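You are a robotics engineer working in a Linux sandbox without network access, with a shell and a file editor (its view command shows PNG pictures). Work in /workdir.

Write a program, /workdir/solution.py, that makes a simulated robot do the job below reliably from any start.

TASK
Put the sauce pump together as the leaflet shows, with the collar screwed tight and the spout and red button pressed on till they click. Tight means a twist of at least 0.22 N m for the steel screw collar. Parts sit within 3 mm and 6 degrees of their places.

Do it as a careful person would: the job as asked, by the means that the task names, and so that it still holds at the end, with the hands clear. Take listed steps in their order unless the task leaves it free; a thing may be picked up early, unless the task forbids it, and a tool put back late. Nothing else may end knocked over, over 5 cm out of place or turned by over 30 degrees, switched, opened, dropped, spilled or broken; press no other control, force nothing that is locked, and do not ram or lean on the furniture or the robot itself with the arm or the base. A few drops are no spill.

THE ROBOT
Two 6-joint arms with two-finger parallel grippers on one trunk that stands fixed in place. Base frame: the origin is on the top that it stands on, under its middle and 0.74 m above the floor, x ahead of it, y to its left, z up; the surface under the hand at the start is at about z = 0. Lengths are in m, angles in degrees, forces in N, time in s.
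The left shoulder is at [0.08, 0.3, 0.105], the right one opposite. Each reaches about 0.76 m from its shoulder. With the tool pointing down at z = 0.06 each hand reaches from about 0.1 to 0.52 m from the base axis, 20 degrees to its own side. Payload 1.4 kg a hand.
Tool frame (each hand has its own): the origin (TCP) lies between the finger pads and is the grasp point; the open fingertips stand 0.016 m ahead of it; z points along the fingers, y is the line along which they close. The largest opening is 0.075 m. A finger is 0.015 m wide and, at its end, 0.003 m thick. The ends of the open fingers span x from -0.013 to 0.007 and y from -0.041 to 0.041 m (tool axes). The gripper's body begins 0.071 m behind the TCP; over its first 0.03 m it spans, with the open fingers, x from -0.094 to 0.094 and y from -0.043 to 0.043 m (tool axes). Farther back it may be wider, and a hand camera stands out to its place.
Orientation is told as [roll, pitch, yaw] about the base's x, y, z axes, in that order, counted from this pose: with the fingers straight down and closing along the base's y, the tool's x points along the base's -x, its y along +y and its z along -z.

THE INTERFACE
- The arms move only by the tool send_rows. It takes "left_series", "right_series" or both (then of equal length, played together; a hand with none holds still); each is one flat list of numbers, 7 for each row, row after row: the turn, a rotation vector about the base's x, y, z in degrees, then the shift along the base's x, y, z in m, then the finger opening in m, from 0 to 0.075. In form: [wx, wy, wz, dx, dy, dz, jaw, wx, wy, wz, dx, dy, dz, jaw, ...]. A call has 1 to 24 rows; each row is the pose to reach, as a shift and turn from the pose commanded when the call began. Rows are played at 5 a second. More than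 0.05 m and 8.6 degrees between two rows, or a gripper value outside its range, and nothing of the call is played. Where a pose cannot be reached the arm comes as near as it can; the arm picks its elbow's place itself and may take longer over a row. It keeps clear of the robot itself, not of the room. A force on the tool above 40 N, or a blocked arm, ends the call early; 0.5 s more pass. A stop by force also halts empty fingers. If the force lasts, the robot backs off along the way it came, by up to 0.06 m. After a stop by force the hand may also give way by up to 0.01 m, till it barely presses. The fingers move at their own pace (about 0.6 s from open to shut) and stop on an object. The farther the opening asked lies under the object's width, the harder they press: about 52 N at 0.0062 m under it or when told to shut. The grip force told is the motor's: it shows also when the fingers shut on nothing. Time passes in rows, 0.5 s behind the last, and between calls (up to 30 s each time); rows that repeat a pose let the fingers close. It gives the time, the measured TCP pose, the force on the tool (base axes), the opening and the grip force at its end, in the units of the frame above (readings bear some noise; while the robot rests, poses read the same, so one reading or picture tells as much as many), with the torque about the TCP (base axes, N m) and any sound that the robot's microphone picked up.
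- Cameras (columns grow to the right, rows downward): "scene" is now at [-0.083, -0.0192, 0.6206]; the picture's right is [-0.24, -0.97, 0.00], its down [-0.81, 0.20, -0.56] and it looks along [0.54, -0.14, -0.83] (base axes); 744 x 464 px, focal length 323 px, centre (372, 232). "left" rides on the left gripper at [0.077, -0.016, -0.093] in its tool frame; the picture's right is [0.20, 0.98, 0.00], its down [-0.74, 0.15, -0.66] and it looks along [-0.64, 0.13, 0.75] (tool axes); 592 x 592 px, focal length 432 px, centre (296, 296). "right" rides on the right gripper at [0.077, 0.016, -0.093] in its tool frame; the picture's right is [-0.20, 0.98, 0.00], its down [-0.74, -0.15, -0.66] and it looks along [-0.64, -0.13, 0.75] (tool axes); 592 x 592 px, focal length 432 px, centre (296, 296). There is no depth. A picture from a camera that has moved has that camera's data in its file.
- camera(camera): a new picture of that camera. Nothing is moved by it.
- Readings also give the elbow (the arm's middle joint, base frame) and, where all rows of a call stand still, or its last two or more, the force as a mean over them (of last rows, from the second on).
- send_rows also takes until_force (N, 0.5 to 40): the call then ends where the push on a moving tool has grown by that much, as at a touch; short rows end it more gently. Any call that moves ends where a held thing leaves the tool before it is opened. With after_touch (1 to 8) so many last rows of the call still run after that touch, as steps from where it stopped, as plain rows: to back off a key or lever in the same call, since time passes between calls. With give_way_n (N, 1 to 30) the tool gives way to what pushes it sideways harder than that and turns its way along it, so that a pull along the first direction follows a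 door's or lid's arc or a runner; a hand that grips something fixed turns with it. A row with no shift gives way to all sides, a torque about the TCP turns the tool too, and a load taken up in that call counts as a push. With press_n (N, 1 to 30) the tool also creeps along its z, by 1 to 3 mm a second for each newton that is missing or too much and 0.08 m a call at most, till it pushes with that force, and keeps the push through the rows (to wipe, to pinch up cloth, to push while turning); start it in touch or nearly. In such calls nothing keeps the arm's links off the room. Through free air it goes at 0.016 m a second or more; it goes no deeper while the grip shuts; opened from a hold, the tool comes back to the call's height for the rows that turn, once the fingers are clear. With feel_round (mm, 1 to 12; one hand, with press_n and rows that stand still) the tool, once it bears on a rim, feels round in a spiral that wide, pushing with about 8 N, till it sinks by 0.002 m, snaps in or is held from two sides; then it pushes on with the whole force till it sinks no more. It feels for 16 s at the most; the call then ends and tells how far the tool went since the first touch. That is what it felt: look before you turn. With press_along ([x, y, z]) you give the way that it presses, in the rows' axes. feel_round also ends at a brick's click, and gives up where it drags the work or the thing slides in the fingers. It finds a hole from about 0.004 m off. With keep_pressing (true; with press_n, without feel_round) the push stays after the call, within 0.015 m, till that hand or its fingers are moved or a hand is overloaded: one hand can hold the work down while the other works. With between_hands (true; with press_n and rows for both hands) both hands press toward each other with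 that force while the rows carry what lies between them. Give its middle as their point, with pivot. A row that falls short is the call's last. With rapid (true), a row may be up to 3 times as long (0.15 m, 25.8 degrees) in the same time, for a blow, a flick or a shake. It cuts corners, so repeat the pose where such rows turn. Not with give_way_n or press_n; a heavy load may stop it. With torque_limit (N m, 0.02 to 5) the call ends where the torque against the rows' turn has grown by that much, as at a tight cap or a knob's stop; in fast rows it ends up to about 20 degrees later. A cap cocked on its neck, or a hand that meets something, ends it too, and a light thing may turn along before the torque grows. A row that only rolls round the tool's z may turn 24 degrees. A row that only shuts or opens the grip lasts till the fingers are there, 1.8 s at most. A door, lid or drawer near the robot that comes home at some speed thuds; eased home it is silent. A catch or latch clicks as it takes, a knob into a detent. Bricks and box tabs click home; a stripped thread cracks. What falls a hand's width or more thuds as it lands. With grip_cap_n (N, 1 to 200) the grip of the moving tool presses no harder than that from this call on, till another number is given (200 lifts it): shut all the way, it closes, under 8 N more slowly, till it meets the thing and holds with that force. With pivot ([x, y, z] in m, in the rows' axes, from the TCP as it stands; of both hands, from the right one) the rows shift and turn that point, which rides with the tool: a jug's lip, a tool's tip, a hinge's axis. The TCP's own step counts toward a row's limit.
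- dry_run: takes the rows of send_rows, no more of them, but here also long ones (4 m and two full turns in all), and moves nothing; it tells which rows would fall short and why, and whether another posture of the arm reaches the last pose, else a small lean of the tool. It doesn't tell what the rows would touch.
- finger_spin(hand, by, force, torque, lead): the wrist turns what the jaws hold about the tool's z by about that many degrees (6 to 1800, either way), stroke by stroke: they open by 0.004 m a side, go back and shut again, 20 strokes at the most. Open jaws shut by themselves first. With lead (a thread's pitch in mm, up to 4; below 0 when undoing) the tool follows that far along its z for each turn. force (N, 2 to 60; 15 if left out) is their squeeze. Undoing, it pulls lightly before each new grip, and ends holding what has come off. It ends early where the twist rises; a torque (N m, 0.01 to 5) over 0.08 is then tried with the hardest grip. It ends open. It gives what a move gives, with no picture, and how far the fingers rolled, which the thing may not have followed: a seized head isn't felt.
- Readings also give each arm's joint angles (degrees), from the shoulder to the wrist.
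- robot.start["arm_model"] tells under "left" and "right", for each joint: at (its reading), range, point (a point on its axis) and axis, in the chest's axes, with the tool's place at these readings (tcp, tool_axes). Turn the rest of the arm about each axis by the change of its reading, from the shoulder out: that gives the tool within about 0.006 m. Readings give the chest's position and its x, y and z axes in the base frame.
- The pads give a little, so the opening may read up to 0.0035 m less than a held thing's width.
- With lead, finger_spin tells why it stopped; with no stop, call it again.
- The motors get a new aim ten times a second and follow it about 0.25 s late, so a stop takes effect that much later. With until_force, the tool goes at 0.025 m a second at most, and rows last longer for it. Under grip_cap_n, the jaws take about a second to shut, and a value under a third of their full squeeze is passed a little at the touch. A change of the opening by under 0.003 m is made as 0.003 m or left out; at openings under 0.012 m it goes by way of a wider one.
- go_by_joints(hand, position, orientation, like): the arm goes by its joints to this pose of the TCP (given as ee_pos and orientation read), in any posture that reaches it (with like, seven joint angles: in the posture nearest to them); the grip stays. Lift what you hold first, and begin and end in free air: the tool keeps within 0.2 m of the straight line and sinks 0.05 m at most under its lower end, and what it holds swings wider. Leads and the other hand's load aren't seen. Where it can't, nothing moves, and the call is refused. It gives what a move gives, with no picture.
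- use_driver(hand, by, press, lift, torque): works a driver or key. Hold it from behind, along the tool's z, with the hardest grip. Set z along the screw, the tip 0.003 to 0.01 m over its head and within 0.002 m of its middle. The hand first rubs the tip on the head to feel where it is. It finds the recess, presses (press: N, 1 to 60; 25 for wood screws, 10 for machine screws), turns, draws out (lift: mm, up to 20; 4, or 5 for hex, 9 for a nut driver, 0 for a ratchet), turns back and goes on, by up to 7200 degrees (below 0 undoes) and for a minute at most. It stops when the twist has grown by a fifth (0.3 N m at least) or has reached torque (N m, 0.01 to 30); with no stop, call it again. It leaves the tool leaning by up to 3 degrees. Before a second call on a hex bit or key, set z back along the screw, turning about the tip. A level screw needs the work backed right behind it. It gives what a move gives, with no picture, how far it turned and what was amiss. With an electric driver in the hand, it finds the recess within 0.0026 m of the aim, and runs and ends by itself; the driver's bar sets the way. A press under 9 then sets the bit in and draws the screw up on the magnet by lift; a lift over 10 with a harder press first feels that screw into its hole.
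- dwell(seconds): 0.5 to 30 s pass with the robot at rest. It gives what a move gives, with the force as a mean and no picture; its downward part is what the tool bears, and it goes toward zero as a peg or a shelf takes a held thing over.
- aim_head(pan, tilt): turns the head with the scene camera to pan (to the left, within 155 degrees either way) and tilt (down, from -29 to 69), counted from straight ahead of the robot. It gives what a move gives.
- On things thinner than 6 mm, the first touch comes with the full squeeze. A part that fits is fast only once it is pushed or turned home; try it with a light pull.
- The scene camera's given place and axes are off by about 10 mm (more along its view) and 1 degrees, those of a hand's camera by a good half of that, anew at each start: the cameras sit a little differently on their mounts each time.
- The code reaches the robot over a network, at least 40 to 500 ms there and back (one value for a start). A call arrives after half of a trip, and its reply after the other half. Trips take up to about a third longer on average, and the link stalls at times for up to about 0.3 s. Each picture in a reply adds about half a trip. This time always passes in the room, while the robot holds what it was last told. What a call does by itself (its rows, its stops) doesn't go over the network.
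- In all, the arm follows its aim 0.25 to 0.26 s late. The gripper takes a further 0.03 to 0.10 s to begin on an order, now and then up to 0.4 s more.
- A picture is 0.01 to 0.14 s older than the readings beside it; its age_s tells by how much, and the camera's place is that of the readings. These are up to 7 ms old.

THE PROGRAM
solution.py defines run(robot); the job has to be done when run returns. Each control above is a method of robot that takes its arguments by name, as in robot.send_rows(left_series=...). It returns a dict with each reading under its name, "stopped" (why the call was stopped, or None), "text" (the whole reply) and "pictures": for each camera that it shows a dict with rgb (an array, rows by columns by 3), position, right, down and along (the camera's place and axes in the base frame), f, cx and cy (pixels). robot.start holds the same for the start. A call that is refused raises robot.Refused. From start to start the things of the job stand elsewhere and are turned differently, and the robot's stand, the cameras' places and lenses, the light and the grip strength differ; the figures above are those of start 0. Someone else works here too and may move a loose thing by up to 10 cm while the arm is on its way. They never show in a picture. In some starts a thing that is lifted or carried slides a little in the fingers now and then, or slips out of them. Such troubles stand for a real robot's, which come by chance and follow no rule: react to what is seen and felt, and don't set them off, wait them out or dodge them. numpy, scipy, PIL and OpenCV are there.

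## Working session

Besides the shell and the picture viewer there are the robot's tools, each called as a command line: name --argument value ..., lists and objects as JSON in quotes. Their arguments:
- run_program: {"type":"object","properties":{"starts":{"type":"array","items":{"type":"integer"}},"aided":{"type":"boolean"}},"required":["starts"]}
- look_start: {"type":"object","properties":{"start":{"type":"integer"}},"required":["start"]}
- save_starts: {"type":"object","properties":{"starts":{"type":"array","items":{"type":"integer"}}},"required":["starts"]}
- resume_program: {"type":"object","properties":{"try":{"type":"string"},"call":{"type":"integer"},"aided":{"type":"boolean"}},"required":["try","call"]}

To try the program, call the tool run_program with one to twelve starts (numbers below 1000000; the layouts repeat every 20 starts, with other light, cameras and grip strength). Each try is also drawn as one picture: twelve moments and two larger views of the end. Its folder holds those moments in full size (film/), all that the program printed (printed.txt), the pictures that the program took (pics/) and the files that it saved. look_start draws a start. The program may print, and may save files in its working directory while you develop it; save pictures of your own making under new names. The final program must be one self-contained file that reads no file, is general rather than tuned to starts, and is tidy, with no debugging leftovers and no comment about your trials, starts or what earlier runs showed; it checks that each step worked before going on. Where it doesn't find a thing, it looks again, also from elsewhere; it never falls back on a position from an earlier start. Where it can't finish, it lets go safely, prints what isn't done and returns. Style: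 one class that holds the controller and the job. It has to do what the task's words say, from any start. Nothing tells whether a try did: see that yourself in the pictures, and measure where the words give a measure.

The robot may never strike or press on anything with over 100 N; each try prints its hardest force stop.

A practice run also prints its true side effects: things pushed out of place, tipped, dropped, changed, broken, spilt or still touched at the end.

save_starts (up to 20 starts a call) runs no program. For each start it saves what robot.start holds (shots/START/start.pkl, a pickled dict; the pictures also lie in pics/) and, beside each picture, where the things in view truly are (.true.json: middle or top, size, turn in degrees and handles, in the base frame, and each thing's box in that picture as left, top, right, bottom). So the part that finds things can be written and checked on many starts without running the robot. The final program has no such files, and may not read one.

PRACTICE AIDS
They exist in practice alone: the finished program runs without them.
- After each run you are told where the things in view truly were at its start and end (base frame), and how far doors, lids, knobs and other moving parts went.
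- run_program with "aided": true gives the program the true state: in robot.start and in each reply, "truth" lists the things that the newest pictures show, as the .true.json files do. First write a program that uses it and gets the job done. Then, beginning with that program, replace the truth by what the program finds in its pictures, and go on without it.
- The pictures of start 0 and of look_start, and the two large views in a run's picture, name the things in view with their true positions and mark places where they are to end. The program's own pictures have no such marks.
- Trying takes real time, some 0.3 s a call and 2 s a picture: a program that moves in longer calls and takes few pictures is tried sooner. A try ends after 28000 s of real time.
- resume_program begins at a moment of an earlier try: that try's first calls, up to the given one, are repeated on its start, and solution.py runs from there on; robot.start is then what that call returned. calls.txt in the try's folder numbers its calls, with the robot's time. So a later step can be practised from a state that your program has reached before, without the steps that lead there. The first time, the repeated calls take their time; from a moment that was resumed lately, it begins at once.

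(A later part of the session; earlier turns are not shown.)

```bash
cd /workdir && cat src/a_geom.py src/b_vision.py
```

```text
"""Put a sauce pump together with two arms: jar, lid, barrel, ball, spring, piston, collar, spout, button.

Things are found by fitting their known shapes to the edges in the pictures. The same fits calibrate
the arms, and steer each part over its place while the idle hand watches from the side.
Poses are 4 x 4 matrices, lengths are in m and angles in degrees.
"""
from collections import namedtuple
from functools import lru_cache
from itertools import islice, product
from types import SimpleNamespace

import cv2
import numpy as np
from numpy.linalg import inv, norm
from scipy.optimize import least_squares
from scipy.spatial.distance import cdist
from scipy.spatial.transform import Rotation

X, Y, Z = np.eye(3)
SIDE = {"left": 1, "right": -1}
OTHER = {"left": "right", "right": "left"}


# ---------------------------------------------------------------------------------------------- poses

def unit(v):
    return np.asarray(v, float) / (norm(v, axis=-1, keepdims=True) + 1e-12)


def pose(place=(0, 0, 0), turn=np.eye(3)):
    """A pose, or a stack of them, from a place and a rotation matrix."""
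    place, turn = np.asarray(place, float), np.asarray(turn, float)
    out = np.zeros(np.broadcast_shapes(place.shape[:-1], turn.shape[:-2]) + (4, 4))
    out[..., :3, :3], out[..., :3, 3], out[..., 3, 3] = turn, place, 1
    return out


def spin(axis, degrees):
    """The rotation about an axis by an angle, or a stack of them."""
    x, y, z = unit(axis)
    cross = np.array([[0, -z, y], [z, 0, -x], [-y, x, 0]])
    angle = np.radians(degrees)[..., None, None]
    return np.eye(3) + np.sin(angle) * cross + (1 - np.cos(angle)) * (cross @ cross)


def turned(axis, degrees):
    return pose(turn=spin(axis, degrees))


def turn_of(vector):
    return Rotation.from_rotvec(vector, degrees=True).as_matrix()


def vector_of(turn):
    return Rotation.from_matrix(turn[..., :3, :3]).as_rotvec(degrees=True)


def carry(frame, points):
    """Points given in a frame, or in each of a stack of frames, as seen from outside."""
    points = np.asarray(points, float)
    origin = frame[..., :3, 3] if points.ndim == 1 else frame[..., None, :3, 3]
    return points @ np.swapaxes(frame[..., :3, :3], -1, -2) + origin


def nudged(frame, step, pivot=(0, 0, 0)):
    """The frame shifted by step[:3] and turned by step[3:] about one of its points, in the outer axes."""
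    centre = carry(frame, pivot)
    return pose(centre + step[..., :3], turn_of(step[..., 3:])) @ pose(-centre) @ frame


def between(first, last, share):
    """The poses at these shares of the straight way from one pose to another."""
    share = np.asarray(share, float)
    twist = vector_of(last[:3, :3] @ first[:3, :3].T)
    return pose(first[:3, 3] + share[..., None] * (last - first)[:3, 3], spin(twist, share * norm(twist)) @ first[:3, :3])


def bearing(direction):
    return np.degrees(np.arctan2(direction[..., 1], direction[..., 0]))


def slant(frame):
    return np.degrees(np.arccos(np.clip(frame[..., 2, 2], -1, 1)))


def wrapped(degrees, period=360):
    return (degrees + period / 2) % period - period / 2


def tool_turn(azimuth, lean):
    """The tool's axes when its fingers point down, leaning towards an azimuth with the camera behind."""
    return spin(Z, np.asarray(azimuth, float)) @ spin(Y, -np.asarray(lean, float)) @ np.diag([-1., 1, -1])


# ----------------------------------------------------------------------------------------------- arms

UPPER_ARM, FOREARM, FOREARM_RISE, WRIST = 0.264, 0.245, 0.060, 0.074
SHOULDER = np.array([0.02, 0, 0.105])
TOOL = pose((0.1663, 0, -0.0441), spin(Y, 90))
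JOINT_LOW = np.array([-140, -86, -66, -86, -80, -115.])
JOINT_HIGH = np.array([140, 116, 83, 86, 80, 115.])
LINK_RADII = np.repeat([0.04, 0.048, 0.053, 0.034, 0.04], [1, 1, 2, 7, 11])


def arm_foot(hand):
    return np.array([0.06, 0.3 * SIDE[hand], 0])


def forward(joints):
    """The tool's pose, and the places of shoulder, elbow and the two wrist joints, from the arm's foot."""
    q = np.asarray(joints, float)
    shoulder = turned(Z, q[..., 0]) @ pose(SHOULDER, spin(Y, q[..., 1]))
    elbow = shoulder @ pose(UPPER_ARM * Z, spin(Y, q[..., 2]))
    wrist = elbow @ pose((FOREARM, 0, FOREARM_RISE), spin(Y, q[..., 3]))
    hand = wrist @ pose(WRIST * X, spin(Z, q[..., 4]) @ spin(X, q[..., 5]))
    return hand @ TOOL, np.stack([link[..., :3, 3] for link in (shoulder, elbow, wrist, hand)], -2)


def inverse(tool):
    """The joint angles for a tool pose given from the arm's foot; NaN where it is too far."""
    hand = tool @ inv(TOOL)
    swing = bearing(hand[..., :3, 3])
    hand = turned(Z, -swing) @ hand
    pitch = np.arctan2(-hand[..., 2, 0], hand[..., 0, 0])
    yaw = np.arcsin(np.clip(hand[..., 1, 0], -1, 1))
    roll = np.arctan2(-hand[..., 1, 2], hand[..., 1, 1])
    out = hand[..., 0, 3] - WRIST * np.cos(pitch) - SHOULDER[0]
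    up = hand[..., 2, 3] + WRIST * np.sin(pitch) - SHOULDER[2]
    length = np.hypot(FOREARM, FOREARM_RISE)
    cosine = (out ** 2 + up ** 2 - UPPER_ARM ** 2 - length ** 2) / (2 * UPPER_ARM * length)
    bend = np.arccos(np.where(np.abs(cosine) < 1, cosine, np.nan))
    shoulder = np.arctan2(out, up) - np.arctan2(length * np.sin(bend), UPPER_ARM + length * np.cos(bend))
    elbow = bend - np.arctan2(FOREARM, FOREARM_RISE)
    angles = np.degrees([shoulder, elbow, pitch - shoulder - elbow, yaw, roll])
    return np.stack([swing, *wrapped(angles)], -1)


def joint_room(joints):
    """Degrees left to the nearest end of a joint's range; negative where the pose is out of reach."""
    return np.nan_to_num(np.minimum(joints - JOINT_LOW, JOINT_HIGH - joints).min(-1), nan=-99)


def joint_way(stops, step):
    """Joint angles along straight legs between the stops, so close that the tool goes a step at the most."""
    way = [np.array(stops[:1])]
    for first, last in zip(stops, stops[1:]):
        tools = forward(np.linspace(first, last, 11))[0]
        shift = norm(np.diff(tools[:, :3, 3], axis=0), axis=1).max()
        turn = norm(vector_of(tools[1:] @ inv(tools[:-1])), axis=1).max()
        way.append(np.linspace(first, last, 2 + int(10 * max(shift, turn / 200) / step))[1:])
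    return np.vstack(way)


OPEN = 0.075
# Cross-sections of a finger from its tip back: z, highest x, lowest x, inner y, outer y.
FINGER = np.array([[16, 6.3, -4.2, 0.3, 3.1], [8, 7.2, -10.6, 0, 3.9], [-3, 6.9, -20.4, 0.3, 6], [-15, 7.6, -31, 1, 8.1],
                   [-30, 7.4, -44.1, 1.8, 14.7], [-45, 7.5, -56, 2.4, 20.9], [-60, 7.6, -68, 3, 26.6],
                   [-71, 7.6, -80, 3, 28]]) / 1000


def finger_corners(opening):
    """The corners of both fingers' cross-sections in the tool frame: finger, section, corner, xyz."""
    return np.array([[[(row[i], side * (opening / 2 + row[j]), row[0]) for i in (1, 2) for j in (3, 4)]
                      for row in FINGER] for side in (1, -1)])


def beads(first, last, count, radius):
    return np.c_[np.linspace(first, last, count), np.full(count, radius)]


def body_beads(hand):
    """Spheres (x, y, z, radius) that wrap the gripper's body and its camera, in the tool frame."""
    camera = (0.084, -0.017 * SIDE[hand], -0.101)
    plate = [beads((-0.081, y, -0.086), (0, y, -0.086), 5, 0.016) for y in (-0.031, 0, 0.031)]
    return np.vstack([*plate, beads(camera, camera, 1, 0.017), beads((-0.01, 0, -0.125), camera, 8, 0.008),
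                      beads((-0.044, 0, -0.115), (-0.044, 0, -0.166), 3, 0.037)])


def finger_points(opening):
    """Points on both fingers, in the tool frame."""
    corners = finger_corners(opening)
    edges = np.concatenate([corners, (corners[:, 1:] + corners[:, :-1]) / 2], 1)
    faces = [edges[:, 2:, :2] * share + edges[:, 2:, 2:] * (1 - share) for share in (1 / 3, 2 / 3)]
    return np.vstack([points.reshape(-1, 3) for points in (edges, *faces)])


def thinned(radii):
    """Which spheres to keep for a rough test: all that have a size, and a third of the bare points."""
    return (radii > 0) | (np.arange(len(radii)) % 3 == 0)


def link_beads(places):
    """Spheres that wrap an arm's foot, upper arm, forearm and wrist, from the places of its joints."""
    ends = np.concatenate([places[..., :1, :] * (1, 1, 0), places], -2)
    parts = [np.linspace(ends[..., k, :], ends[..., k + 1, :], count, axis=-2) for k, count in enumerate((3, 8, 8, 3))]
    centres = np.concatenate(parts, -2)
    return np.concatenate([centres, 0 * centres[..., :1] + LINK_RADII[:, None]], -1)


def own_gap(spheres, tools, places):
    """The least gap from spheres that ride on a tool to its arm's foot and upper arm, in each of a stack of postures."""
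    own = carry(inv(tools), link_beads(places)[:, :11, :3])
    gaps = cdist(own.reshape(-1, 3), spheres[:, :3]) - spheres[:, 3]
    return (gaps.min(1).reshape(len(own), -1) - LINK_RADII[:11]).min(1) - 0.005


# --------------------------------------------------------------------------------------------- things

# A piece is a rounded rectangle (half sides a and b, grown by radius) drawn out from low to high along z.
Piece = namedtuple("Piece", "radius low high bore a b frame", defaults=(0, 0, 0, None))
BOARD_TOP = 0.012
SHAPES = {
    "board": (Piece(0.001, 0, 0.0114, 0, 0.129, 0.379),),
    "leaflet": (Piece(0.001, -0.001, 0, 0, 0.149, 0.209, pose((0.0748, 0, 0.137), spin(Y, -60))),),
    "jar": (Piece(0.012, 0.002, 0.112, 0.0095, 0.048, 0.038),),
    "lid": (Piece(0.0085, 0.0005, 0.009, 0, 0.048, 0.038), Piece(0.0197, 0.012, 0.0338, 0.0155),
            Piece(0.014, 0.0092, 0.0118, 0, 0.048, 0.038)),
    "barrel": (Piece(0.015, 0.0008, 0.099), Piece(0.019, 0.0985, 0.105, 0.0124)),
    "rest": (Piece(0.02, 0.0005, 0.0103),),
    "ball": (Piece(0.008, 0, 0.016),),
    "spring": (Piece(0.0116, 0.0003, 0.0543),),
    "piston": (Piece(0.0119, 0.0007, 0.0145), Piece(0.0058, 0.0145, 0.0795)),
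    "collar": (Piece(0.0245, 0.0007, 0.0248), Piece(0.023, 0.025, 0.026, 0.0064)),
    "spout": (Piece(0.016, 0.0008, 0.0257), Piece(0.0045, 0.026, 0.0337),
              Piece(0.0046, 0.015, 0.066, frame=pose((0, 0, 0.02), spin(X, 90))),
              Piece(0.0045, 0.002, 0.0145, frame=pose((0, -0.066, 0.02), spin(X, 146)))),
    "button": (Piece(0.02, 0.0008, 0.012), Piece(0.017, 0.0149, 0.015)),
}


# How each part is handled, in the order of the leaflet. seat is the height of its foot over the jar's when it is in
# place. pinch is the height on the part that is gripped, depths tell how far ahead of the TCP that may lie.
Part = namedtuple("Part", "base seat width pinch depths lean")
PARTS = {
    "jar": Part("board", 0, 0.0025, 0.096, (0.004,), 20),
    "lid": Part("jar", 0.104, 0.0394, 0.0255, (0.007,), 25),
    "barrel": Part("lid", 0.041, 0.038, 0.102, (0.008, 0.0115), 35),
    "ball": Part("barrel", 0.047, 0.016, 0.008, (0.0115,), 25),
    "spring": Part("barrel", 0.063, 0.024, 0.042, (0.004, 0.0115), 35),
    "piston": Part("barrel", 0.118, 0.0116, 0.063, (0.002, 0.0115), 35),
    "collar": Part("piston", 0.125, 0.049, 0.0145, (0.007, 0.011, 0.015), 30),
    "spout": Part("piston", 0.184, 0.032, 0.0145, (0.007, 0.011, 0.015), 35),
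    "button": Part("spout", 0.21, 0.04, 0.01, (0.0105, 0.013), 35),
}
PERIOD = {"jar": 180, "lid": 180, "spout": 360}  # the turn after which a thing that isn't round looks the same
SLENDER = ("barrel", "spring", "piston")
HOLLOW = {"collar": 0.021}  # how far a part passes over the top of its base before it meets it


def hold(name, azimuth, lean, depth):
    """The tool's pose in the frame of a part that it grips."""
    return pose(Z * PARTS[name].pinch, tool_turn(azimuth, lean)) @ pose(-np.multiply.outer(depth, Z))


@lru_cache(maxsize=16)
def holds(name):
    """All holds of a part, by place and kind, and how well each suits it.

    The jar is held by a wall, the others round their axis. The last two places on the spout are on its nozzle.
    """
    part = PARTS[name]
    leans = np.arange(-110, 111, 10) + part.lean % 10 if name in SLENDER else np.arange(-25, 61, 5)
    leans, depths = np.array(list(product(leans, part.depths))).T
    liking = 1 - np.abs(leans - part.lean) / 200 - (depths - part.depths[0]) * 15
    if name == "jar":
        walls = [turned(Z, 90 * k) @ pose((0.0488, 0.0588)[k % 2] * Y) for k in range(4)]
        return np.array([wall @ hold(name, azimuth, leans, depths) for wall in walls for azimuth in (0, 180)]), liking
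    grid = hold(name, np.arange(0, 360, 10)[:, None], leans, depths)
    if name == "spout":
        grid = np.concatenate([grid, pose((0, -0.05, 0.0055)) @ grid[[9, 27]]])
        liking = liking - 0.3 * np.abs(grid[..., 1, 1]) - 0.5 * by_nozzle(grid)
    inner = finger_corners(0.004)[:, :5, ::2]
    inner = np.linspace(*np.moveaxis(np.linspace(inner[:, :-1], inner[:, 1:], 4), 3, 0), 10).reshape(-1, 3)
    inner = inner + np.sign(inner) * Y * span(name, grid)[..., None, None] / 2
    return grid, liking * (distance(name, carry(grid, inner)).min(-1) > 0.0012)


def by_nozzle(held):
    return held[..., 1, 3] < -0.03


def span(name, held):
    """How far apart the fingers are in a hold."""
    return np.where(by_nozzle(held) & (name == "spout"), 0.009, PARTS[name].width)


def gape(name):
    return min(PARTS[name].width + 0.03, OPEN)


def entry(name):
    """The height of a part's foot over the jar's when it is level with the top of its base."""
    return PARTS[PARTS[name].base].seat + 2 * middle(PARTS[name].base)[2]


def release_height(name, held):
    """The height of a part's foot at which it is let go: in its seat, or with the fingers just over its base."""
    tips = carry(held, finger_points(PARTS[name].width))[..., 2].min(-1)
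    return np.maximum(PARTS[name].seat, (entry(name) + 0.004 - tips) * (name in ("ball", *SLENDER)))


def alike(name, frame):
    """A thing's pose, and for the spring also the one with its ends swapped."""
    return [frame, frame @ pose(2 * middle(name), spin(X, 180))] if name == "spring" else [frame]


def middle(name):
    return Z * max(piece.high for piece in SHAPES[name][:2]) / 2


def within(piece, points):
    return points if piece.frame is None else (points - piece.frame[:3, 3]) @ piece.frame[:3, :3]


def without(piece, points):
    return points if piece.frame is None else carry(piece.frame, points)


@lru_cache(maxsize=4096)
def rim(radius, a, b, step):
    """Points about a step apart round a rounded rectangle, and the outward normals there."""
    count = max(3, int(np.pi / 2 * radius / step))
    points, normals = [], []
    for k, (sx, sy) in enumerate(((1, 1), (-1, 1), (-1, -1), (1, -1))):
        angle = (k + (np.arange(count) + 0.5) / count) * np.pi / 2
        normals.append(np.c_[np.cos(angle), np.sin(angle)])
        points.append(normals[-1] * radius + (sx * a, sy * b))
        half, out = (a, b)[k % 2], np.array(((0, 1), (-1, 0), (0, -1), (1, 0))[k], float)
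        along = np.linspace(-half, half, 2 * int(2 * half / step) + 1)[1::2]
        normals.append(np.tile(out, (len(along), 1)))
        points.append(out * ((b, a)[k % 2] + radius) + along[:, None] * np.abs(out[::-1]))
< truncated lines 332-531 >
...ll = cv2.convexHull(np.clip(pixels(view, points), -9000, 9000).round().astype(np.int32))
        mask = cv2.fillConvexPoly(np.zeros(view.cover.shape, np.uint8), hull, 1)
        cv2.polylines(mask, [hull], True, 1, 1 + 2 * int(margin))
        view.cover[(mask > 0) & (view.cover > points[:, 2].mean())] = points[:, 2].mean()


def cover_beads(view, centres, radii):
    for centre, spot, radius in zip(centres, pixels(view, centres), radii):
        if centre[2] > radius + 0.02 and np.abs(spot).max() < 3000:
            mask = np.zeros(view.cover.shape, np.uint8)
            cv2.circle(mask, spot.round().astype(int), int(2 + view.focal * radius / centre[2]), 1, -1)
            view.cover[(mask > 0) & (view.cover > centre[2])] = centre[2]


# ------------------------------------------------------------------------------------------- outlines

def hidden(name, eye, points):
    """Which points the thing hides from the eye, all given in the thing's frame."""
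    out = np.zeros(len(points), bool)
    for piece in SHAPES[name] if name != "ball" else ():
        start = within(piece, points)
        ray = within(piece, eye) - start + 1e-9
        low = np.array([-piece.a - piece.radius, -piece.b - piece.radius, piece.low]) + 0.0003
        high = np.array([piece.a + piece.radius, piece.b + piece.radius, piece.high]) - 0.0003
        ends = np.array([low - start, high - start]) / ray
        enter, leave = np.maximum(ends.min(0).max(1), 0), np.minimum(ends.max(0).min(1), 1)
        hit = np.flatnonzero(leave > enter)
        if len(hit):
            inside = start[hit, :2] + np.linspace(enter[hit], leave[hit], 9)[..., None] * ray[hit, :2]
            out[hit] |= (norm(np.maximum(np.abs(inside) - (piece.a, piece.b), 0), axis=2) < piece.radius - 0.0003).any(0)
    return out


def outline(name, eye, step):
    """Points on the edges and contours of a thing that an eye sees, and the directions of the lines there."""
    if name == "ball":
        round_about = rim(0.008, 0, 0, step)[1]
        ray = unit(eye - middle(name))
        axes = np.array([unit(np.cross(ray, Z)), np.cross(ray, unit(np.cross(ray, Z)))])
        return middle(name) + 0.008 * round_about @ axes, np.cross(ray, round_about @ axes)
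    points, lines = [], []
    for piece in SHAPES[name]:
        here, along = [], []
        rims = [(piece.radius, piece.high), (piece.bore, piece.high), (piece.radius, piece.low)]
        for radius, height in rims[:3 if piece.high - piece.low > 0.0015 else 2]:
            if radius:
                ring, normals = rim(radius, piece.a, piece.b, step)
                here.append(at_height(ring, height))
                along.append(at_height(normals[:, ::-1] * (-1, 1), 0))
        heights = np.linspace(piece.low, piece.high, 2 * int((piece.high - piece.low) / step) + 1)[1::2]
        for corner, side in product(set(product((piece.a, -piece.a), (piece.b, -piece.b))), (1, -1)):
            ray = within(piece, eye)[:2] - corner
            angle = np.arctan2(ray[1], ray[0]) + side * np.arccos(min(piece.radius / norm(ray), 1))
            normal = np.array([np.cos(angle), np.sin(angle)])
            if (normal * corner >= 0).all():
                here.append(np.c_[np.tile(corner + piece.radius * normal, (len(heights), 1)), heights])
                along.append(np.tile(Z, (len(heights), 1)))
        points.append(without(piece, np.vstack(here)))
        lines.append(without(piece, np.vstack(along)) - without(piece, np.zeros(3)))
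    points, lines = np.vstack(points), np.vstack(lines)
    shown = ~hidden(name, eye, points)
    if name == "spring":  # only its silhouette counts
        facing = (points - middle(name)) * (eye - points)
        shown &= (facing[:, :2].sum(1) < 1e-6) | (facing[:, 2] < 0)
    return points[shown], lines[shown]


def unhidden(view, seen, name, points):
    """Which points of a thing show, with all things' poses given in the camera's frame."""
    points = carry(seen[name], points)
    shown, ray = in_sight(view, points), unit(carry(seen[name], middle(name)))
    for other, frame in seen.items():
        near = norm(np.cross(carry(frame, middle(other)), ray)) < size(other) + 1.5 * size(name)
        if near and other not in (name, "board"):
            back = inv(frame)
            shown &= ~hidden(other, back[:3, 3], carry(back, points))
    return shown


def traced(view, seen, name):
    """A thing's visible outline: the points in its own frame, their pixels, and the normals in the picture."""
    frame = seen[name]
    spacing = (2.5 if view.camera == "scene" else 4) * (3 if name in ("board", "leaflet") else 1)
    points, lines = outline(name, inv(frame)[:3, 3], spacing / zoom(view, frame) / 1000)
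    shown = unhidden(view, seen, name, points)
    points, lines = points[shown], lines[shown]
    spots = pixels(view, carry(frame, points))
    along = unit(pixels(view, carry(frame, points + lines * 1e-4)) - spots)
    return points, spots, along[:, ::-1] * (1, -1)


def agreement(field, spots, normals):
    """How well the picture's edges run along an outline at each of its points, from -1 to 1."""
    doubled = np.c_[normals[:, 0] ** 2 - normals[:, 1] ** 2, 2 * normals[:, 0] * normals[:, 1]]
    return (sample(field, spots) * doubled).sum(-1)


def nearest_edges(image, spots, normals, reach):
    """For each outline point, the offset along its normal to the best edge within reach, and its strength."""
    steps = np.arange(-reach - 2, reach + 3)
    across = spots[:, None] + steps[:, None] * normals[:, None]
    profile = sum(np.atleast_3d(sample(image, across + side * normals[:, None, ::-1] * (1, -1))) for side in (-1.5, 0, 1.5))
    slope = norm(profile[:, 2:] - profile[:, :-2], axis=2) / 6
    before, here, after = slope[:, :-2], slope[:, 1:-1], slope[:, 2:]
    peak = (here >= before) & (here > after)
    offset = steps[2:-2] + peak * (before - after) / np.minimum(before - 2 * here + after, -1e-6) / 2
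    best = np.arange(len(spots)), (peak * here / (here + 8) * np.exp(-1.4 * (offset / reach) ** 2)).argmax(1)
    return offset[best], (here * peak)[best]


def misfit_colour(view, seen, name, frames):
    """The share of a thing's visible surface that has the wrong colour, for each pose in the camera's frame."""
    points = core(name)
    points = points[unhidden(view, seen, name, points)]
    if not len(points):
        return 0
    return 1 - sample(suits(view, name, zoom(view, seen[name])), pixels(view, carry(frames, points))).mean(-1)


def evidence(view, seen, name, frames, blurred_by):
    """How much speaks for a thing standing at each of several nearby poses, given in the camera's frame."""
    points, _, normals = traced(view, seen, name)
    if len(points) < 6:
        return np.zeros(len(frames))
    scale = zoom(view, seen[name])
    field = grain(view, name == "spring", scale if name == "spring" else 0, rounded(max(blurred_by * scale, 0.8)))
    fit = agreement(field, pixels(view, carry(frames, points)), normals).mean(-1)
    par = 0.2 if COLOUR[name] in ("pale", "steel", "green") else -0.05
    return len(points) * (fit - par - 0.7 * misfit_colour(view, seen, name, frames))


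def support(view, seen, name):
    """The share of a thing's visible outline that lies on edges of the picture, and the number of its points."""
    _, spots, normals = traced(view, seen, name)
    if len(spots) < 6:
        return 0, 0
    scale = zoom(view, seen[name])
    source = (True, scale) if name == "spring" else (False, 0)
    slack = 1 + scale * (1 if name == "spring" else 0.25)
    offset, strength = nearest_edges(edge_image(view, *source), spots, normals, int(slack + 1.5))
    along = agreement(grain(view, *source, 1), spots + offset[:, None] * normals, normals)
    share = (ramp(np.abs(offset), slack + 0.5, slack - 0.5) * ramp(strength, 1, 3) * ramp(along, 0, 0.2)).mean()
    return share * (1 - ramp(misfit_colour(view, seen, name, seen[name]), 0.25, 0.9)), len(spots)


def adjust(layout, spreads, names, reaches, start):
    """Fit unknowns of the given spreads so that the named things' outlines fall on the pictures' edges.

    layout turns stacks of trial values, keyed like spreads, into views with the things' poses in their cameras' frames.
    """
    spread = np.concatenate(list(spreads.values()))
    cuts = np.cumsum([len(values) for values in spreads.values()])[:-1]
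    state = np.concatenate([start.get(key, 0 * values) for key, values in spreads.items()]) / np.maximum(spread, 1e-9)
    probes = np.eye(len(spread) + 1)[:, 1:] / 1000
    for reach in reaches:
        rows = [np.zeros((0, len(spread) + 2))]
        for view, stacks in layout(dict(zip(spreads, np.split((state + probes) * spread, cuts, 1)))):
            stacks = {name: np.broadcast_to(frames, (len(probes), 4, 4)) for name, frames in stacks.items()}
            seen = {name: frames[0] for name, frames in stacks.items()}
            for name in names:
                points, spots, normals = traced(view, seen, name)
                if len(points):
                    image = edge_image(view, name == "spring", zoom(view, seen[name]) if name == "spring" else 0)
                    near = max(2, reach // 2) if view.camera == "scene" else reach
                    moved = ((pixels(view, carry(stacks[name][1:], points)) - spots) * normals).sum(-1).T * 1000
                    offset, strength = nearest_edges(image, spots, normals, near)
                    scatter = max(near / 4, 0.6) * (3 if name == "spring" else 1)
                    rows.append(np.c_[moved / scatter, offset / scatter, strength])
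        rows, change = np.vstack(rows), np.zeros(len(spread))
        slope, offset, strength = rows[:, :-2], rows[:, -2], rows[:, -1]
        for softness in (4, 2, 1.5, 1.5, 1.5):
            weight = strength / (strength + 6) / (1 + ((offset - slope @ change) / softness) ** 2) ** 2 / 3
            change = np.linalg.solve(slope.T @ (slope * weight[:, None]) + np.eye(len(spread)), slope.T @ (weight * offset) - state)
        state += change
    return dict(zip(spreads, np.split(state * spread, cuts)))


def finger_misfit(view, mount, opening, spots):
    """The distance in pixels from these spots to the fingers' outline, as a camera on this mount sees it."""
    gaps = []
    for finger in pixels(view, carry(inv(mount), finger_corners(opening)[:, :-1].reshape(-1, 3))).reshape(2, -1, 4, 2):
        for corners in np.concatenate([finger[:-1], finger[1:]], 1):
            hull = corners[cv2.convexHull(corners.astype(np.float32), returnPoints=False)[:, 0]]
            normals = unit(np.roll(hull, -1, 0) - hull)[:, ::-1] * (1, -1)
            gaps.append((spots @ normals.T - (normals * hull).sum(1)).max(1))
    return np.min(gaps, 0)


def find_mount(view, told, opening):
    """Where a hand camera truly sits on its tool, from the outline of the dark fingers on a light ground."""
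    light = blur(view.rgb.max(2), 0.6)
    level = cv2.threshold(light.astype(np.uint8), 0, 1, cv2.THRESH_OTSU)[0]
    labels = cv2.connectedComponents(cv2.morphologyEx(np.uint8(light < level), cv2.MORPH_OPEN, disc(2)))[1]
    fingers = np.isin(labels, labels[-150:-30]) & (labels > 0)
    spots = np.vstack(cv2.findContours(np.uint8(fingers), cv2.RETR_LIST, cv2.CHAIN_APPROX_NONE)[0])[::3, 0].astype(float)
    spots = spots[((spots > (5, 120)) & (spots < 2 * view.centre - (5, 120))).all(1)]
    normals = unit(sample(np.dstack(slopes(light)), spots))
    offset, strength = nearest_edges(light, spots, normals, 3)
    spots = (spots + offset[:, None] * normals)[strength > 8]
    spread, state = np.array([0.005] * 3 + [0.4] * 3), np.zeros(6)
    for scatter in (30, 15, 8, 4, 2, 1):
        def residuals(trial):
            gap = finger_misfit(view, nudged(told, trial * spread), opening, spots) / scatter
            return np.r_[0.6 * gap / np.sqrt(1 + gap ** 2), trial]
        state = least_squares(residuals, state, max_nfev=8).x
    return nudged(told, state * spread), np.mean(np.abs(residuals(state)[:-6]) < 0.4)


def on_level(view, eye, spots, height):
    """Where the rays through these pixels meet a level plane."""
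    rays = at_height((spots - view.centre) / view.focal, 1) @ eye[:3, :3].T
    return eye[:3, 3] + rays * ((height - eye[2, 3]) / rays[:, 2:])


def square(step, count):
    """Level shifts of up to so many steps each way."""
    steps = step * np.arange(-count, count + 1)
    return at_height(np.array(list(product(steps, steps))), 0)


def attitudes(name, board, place, fineness):
    """The ways in which a thing may rest near a place: upright, lying, or tipped over the board's edge."""
    upright = spin(Z, np.arange(0, PERIOD.get(name, 1), fineness))
    depth, outward = board_edge(board, place)
    floors = {BOARD_TOP * (depth + slack > 0) for slack in (-0.015, 0.015)}
    turns = [(turn, floor) for turn in upright for floor in floors]
    if name in SLENDER:
        lying = spin(Z, np.arange(0, 360, fineness)) @ spin(Y, {"barrel": 87.7, "spring": 90, "piston": 95.3}[name])
        turns += [(turn, floor) for turn in lying for floor in floors]
    if -size(name) - 0.02 < depth < 0.02:
        tips = {"jar": (9,), "lid": (9,), "spout": (16,), "collar": (21,), "button": (30,)}.get(name, (30, 42, 54, 66))
        turns += [(spin(np.cross(Z, outward), tip) @ turn, 0) for turn in upright for tip in tips if name not in ("ball", "rest")]
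    return [laid(name, pose(turn=turn), floor) for turn, floor in turns]


def can_rest(name, frame, things):
    """Whether a thing could stay in this pose: borne by the board or the table, and inside nothing else."""
    points = carry(frame, np.vstack(skin(name)))
    depth = board_edge(things["board"], carry(frame, middle(name)))[0]
    sunk = (floor_under(things["board"], points, 0.005) - points[:, 2]).max() + SHAPES[name][0].low
    borne = depth > -0.012 if lowest(name, frame) > BOARD_TOP / 2 else depth < 0.004 and sunk < 0.005
    clear = min(norm((points - arm_foot(hand))[:, :2], axis=1).min() for hand in SIDE) > 0.055
    return borne and clear and all(distance(other, carry(inv(things[other]), points)).min() > -0.008
                                   for other in things if other not in (name, "board"))


def unexplained(view, seen):
    """Which pixels show neither the arms, nor a known thing, nor the board's green edge."""
    mask, green = np.uint8(view.cover < 1), cv2.dilate(np.uint8(colours(view)["green"] > 0.5), disc(2))
    for name, frame in seen.items():
        for points in skin(name):
            points = carry(frame, points)
            if (points[:, 2] > 0.02).any():
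                spots = np.clip(pixels(view, points), -9000, 9000).round().astype(np.int32)
                if name == "board":
                    for ring in np.split(spots, 2):
                        mask |= cv2.polylines(0 * green, [cv2.convexHull(ring)], True, 1, 3) & green
                else:
                    cv2.fillConvexPoly(mask, cv2.convexHull(spots), 1)
    return cv2.dilate(mask, disc(3)) == 0
```

```bash
cd /workdir && sed -n 330,407p src/a_geom.py; sed -n 1,125p src/b_vision.py
```

```text
        normals.append(np.tile(out, (len(along), 1)))
        points.append(out * ((b, a)[k % 2] + radius) + along[:, None] * np.abs(out[::-1]))
    return np.vstack(points), np.vstack(normals)


def at_height(points, height):
    return np.column_stack([points, np.full(len(points), height)])


@lru_cache(maxsize=64)
def skin(name):
    """Points on a thing's surface, one array for each piece."""
    out = []
    for piece in SHAPES[name]:
        ring = rim(piece.radius, piece.a, piece.b, 0.006 + piece.b / 8)[0]
        heights = np.linspace(piece.low, piece.high, 2 + int((piece.high - piece.low) / 0.012))
        out.append(without(piece, np.vstack([at_height(ring, height) for height in heights])))
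    return out


@lru_cache(maxsize=64)
def core(name):
    """Points well inside a thing."""
    out = []
    for piece in SHAPES[name]:
        ring = rim(piece.radius, piece.a, piece.b, 0.012 + piece.b / 3)[0] * 0.7
        heights = np.linspace(piece.low, piece.high, 3 + int((piece.high - piece.low) / 0.015))[1:-1]
        out += [without(piece, at_height(ring, height)) for height in heights]
    return np.vstack(out)


@lru_cache(maxsize=64)
def size(name):
    return norm(np.vstack(skin(name)) - middle(name), axis=1).max()


def distance(name, points, hollow=False):
    """The signed distance from points, given in a thing's frame, to the thing."""
    out = np.inf
    for piece in SHAPES[name]:
        local = within(piece, points)
        x, y = np.abs(local[..., 0]) - piece.a, np.abs(local[..., 1]) - piece.b
        core = np.hypot(np.maximum(x, 0), np.maximum(y, 0)) + np.minimum(np.maximum(x, y), 0)
        side = np.maximum(core - piece.radius, piece.bore - core) if hollow else core - piece.radius
        end = np.maximum(piece.low - local[..., 2], local[..., 2] - piece.high)
        out = np.minimum(out, np.hypot(np.maximum(side, 0), np.maximum(end, 0)) + np.minimum(np.maximum(side, end), 0))
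    return out


def floor_under(board, points, inset=0):
    """The height of the board or the table under points."""
    piece, local = SHAPES["board"][0], carry(inv(board), points)
    return BOARD_TOP * (np.abs(local[..., :2]) < np.array([piece.a, piece.b]) + piece.radius - inset).all(-1)


def board_edge(board, point):
    """How far a point lies inside the board's nearest edge, and that edge's outward direction."""
    piece, local = SHAPES["board"][0], carry(inv(board), point)
    depth = np.array([piece.a, piece.b]) - np.abs(local[:2])
    k = depth.argmin()
    return depth[k], board[:3, k] * np.sign(local[k])


def same_place(name, first, second, slack=1):
    """Whether two poses of a thing are about the same, given its symmetry."""
    step = inv(first) @ second
    tip = min(slant(step), 180 - slant(step)) if name == "spring" else slant(step) * (name != "ball")
    twist = wrapped(bearing(step[:3, 0]), PERIOD[name]) if name in PERIOD else 0
    return max(norm(carry(step, middle(name)) - middle(name)) / 0.005, tip / 10, abs(twist) / 8) < slack


def lowest(name, frame):
    return carry(frame, np.vstack(skin(name)))[..., 2].min(-1) - SHAPES[name][0].low


def laid(name, frame, floor):
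    """The pose lowered or raised till the thing's lowest point is at the floor's height."""
    return pose(Z * (floor - lowest(name, frame))[..., None]) @ frame


# ------------------------------------------------------------------------------------------- pictures

def told_pose(picture):
    axes = np.array([picture["right"], picture["down"], picture["along"]]).T
    return pose(picture["position"], Rotation.from_matrix(axes).as_matrix())


def new_view(camera, picture):
    """A picture ready for use. Its cover holds the depth at which the robot's arms hide the room."""
    rgb = np.asarray(picture["rgb"], np.float32)
    return SimpleNamespace(camera=camera, rgb=rgb, told=told_pose(picture), focal=picture["f"], layers={},
                           centre=np.array([picture["cx"], picture["cy"]]) - 0.5,
                           cover=np.full(rgb.shape[:2], 9, np.float32))


def layer(make):
    """Keep what a function makes of a view with that view."""
    def kept(view, *arguments):
        if (make, arguments) not in view.layers:
            view.layers[make, arguments] = make(view, *arguments)
        return view.layers[make, arguments]
    return kept


def blur(image, sigma):
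    return cv2.GaussianBlur(image, (0, 0), sigma)


def disc(radius):
    return cv2.getStructuringElement(cv2.MORPH_ELLIPSE, (2 * int(radius) + 1,) * 2)


def ramp(value, low, high):
    return np.clip((value - low) / (high - low), 0, 1)


def rounded(value):
    """The nearest power of the root of two, so that like sizes share their tables."""
    return 2 ** (np.round(2 * np.log2(value)) / 2)


def slopes(image):
    return [np.atleast_3d(cv2.Sobel(image, cv2.CV_32F, *order)) / 8 for order in ((1, 0), (0, 1))]


def sample(image, spots):
    flat = spots.astype(np.float32).reshape(-1, spots.shape[-2], 2)
    values = cv2.remap(image, flat, None, cv2.INTER_LINEAR, borderMode=cv2.BORDER_REPLICATE)
    return values.reshape(spots.shape[:-1] + values.shape[2:])


def pixels(view, points):
    """Where points, given in the camera's frame, show in the picture."""
    return view.centre + view.focal * points[..., :2] / np.maximum(points[..., 2:], 0.001)


def in_sight(view, points):
    spots = pixels(view, points)
    inside = ((spots > 4) & (spots < 2 * view.centre - 4)).all(-1) & (points[..., 2] > 0.02)
    spots = np.where(inside[..., None], np.round(spots), 0).astype(int)
    return inside & (points[..., 2] < view.cover[spots[..., 1], spots[..., 0]])


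def zoom(view, frame):
    """Pixels for each mm at a thing, given in the camera's frame."""
    return rounded(view.focal / max(norm(frame[:3, 3]), 0.08) / 1000)


@layer
def tone(view):
    return blur(16 * np.sqrt(view.rgb + 4), 0.7)


@layer
def coils(view, scale):
    """Near 1 where strong edges lie close together, as on the spring."""
    busy = ramp(np.hypot(*slopes(tone(view))).mean(2), 3, 10)
    busy = cv2.morphologyEx(busy, cv2.MORPH_CLOSE, disc(1 + 2.5 * scale))
    return cv2.morphologyEx(busy, cv2.MORPH_OPEN, disc(1 + 6 * scale))


@layer
def edge_image(view, spring, scale):
    return blur(coils(view, scale), 0.5 + scale)[..., None] * np.float32(100 + 100 * scale) if spring else tone(view)


@layer
def grain(view, spring, scale, sigma):
    """The edges' direction as cosine and sine of the double angle, fading where there is no clear edge."""
    across, down = slopes(blur(edge_image(view, spring, scale), sigma / 2))
    field = np.stack([(across ** 2 - down ** 2).sum(2), 2 * (across * down).sum(2)], 2)
    field /= (across ** 2 + down ** 2).sum(2, keepdims=True) + np.float32(40 / max(sigma, 1))
    return blur(field, sigma)


@layer
def colours(view):
    """How well each pixel suits each of the things' colours, from 0 to 1."""
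    red, green, blue = cv2.split(blur(view.rgb, 0.6))
    top = np.maximum(np.maximum(red, green), blue)
    out = {"red": ramp((red - np.maximum(green, blue)) / (red + 20), 0.15, 0.35),
           "green": ramp((green - (red + blue) / 2) / (green + 20), 0.07, 0.14),
           "blue": ramp((blue - red) / (blue + 20), 0.27, 0.45),
           "black": ramp(top / np.percentile(top, 70), 0.56, 0.4)}
    out["pale"] = 1 - np.maximum.reduce(list(out.values()))
    out["steel"] = 1 - np.maximum(np.maximum(out["red"], out["blue"]), (out["black"] + out["green"]) / 2)
    return {name: image.astype(np.float32) for name, image in out.items()}


COLOUR = {"board": "green", "leaflet": "pale", "jar": "steel", "lid": "black", "barrel": "pale", "rest": "pale",
          "ball": "steel", "spring": "steel", "piston": "blue", "collar": "steel", "spout": "black", "button": "red"}


@layer
def suits(view, name, scale):
    return colours(view)[COLOUR[name]] * (coils(view, scale) if name == "spring" else 1)


def cover_hull(view, points, margin):
    """Note that the convex body round these points, given in the camera's frame, hides what is behind it."""
    if points[:, 2].min() > 0.005:
        hull = cv2.convexHull(np.clip(pixels(view, points), -9000, 9000).round().astype(np.int32))
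        mask = cv2.fillConvexPoly(np.zeros(view.cover.shape, np.uint8), hull, 1)
```

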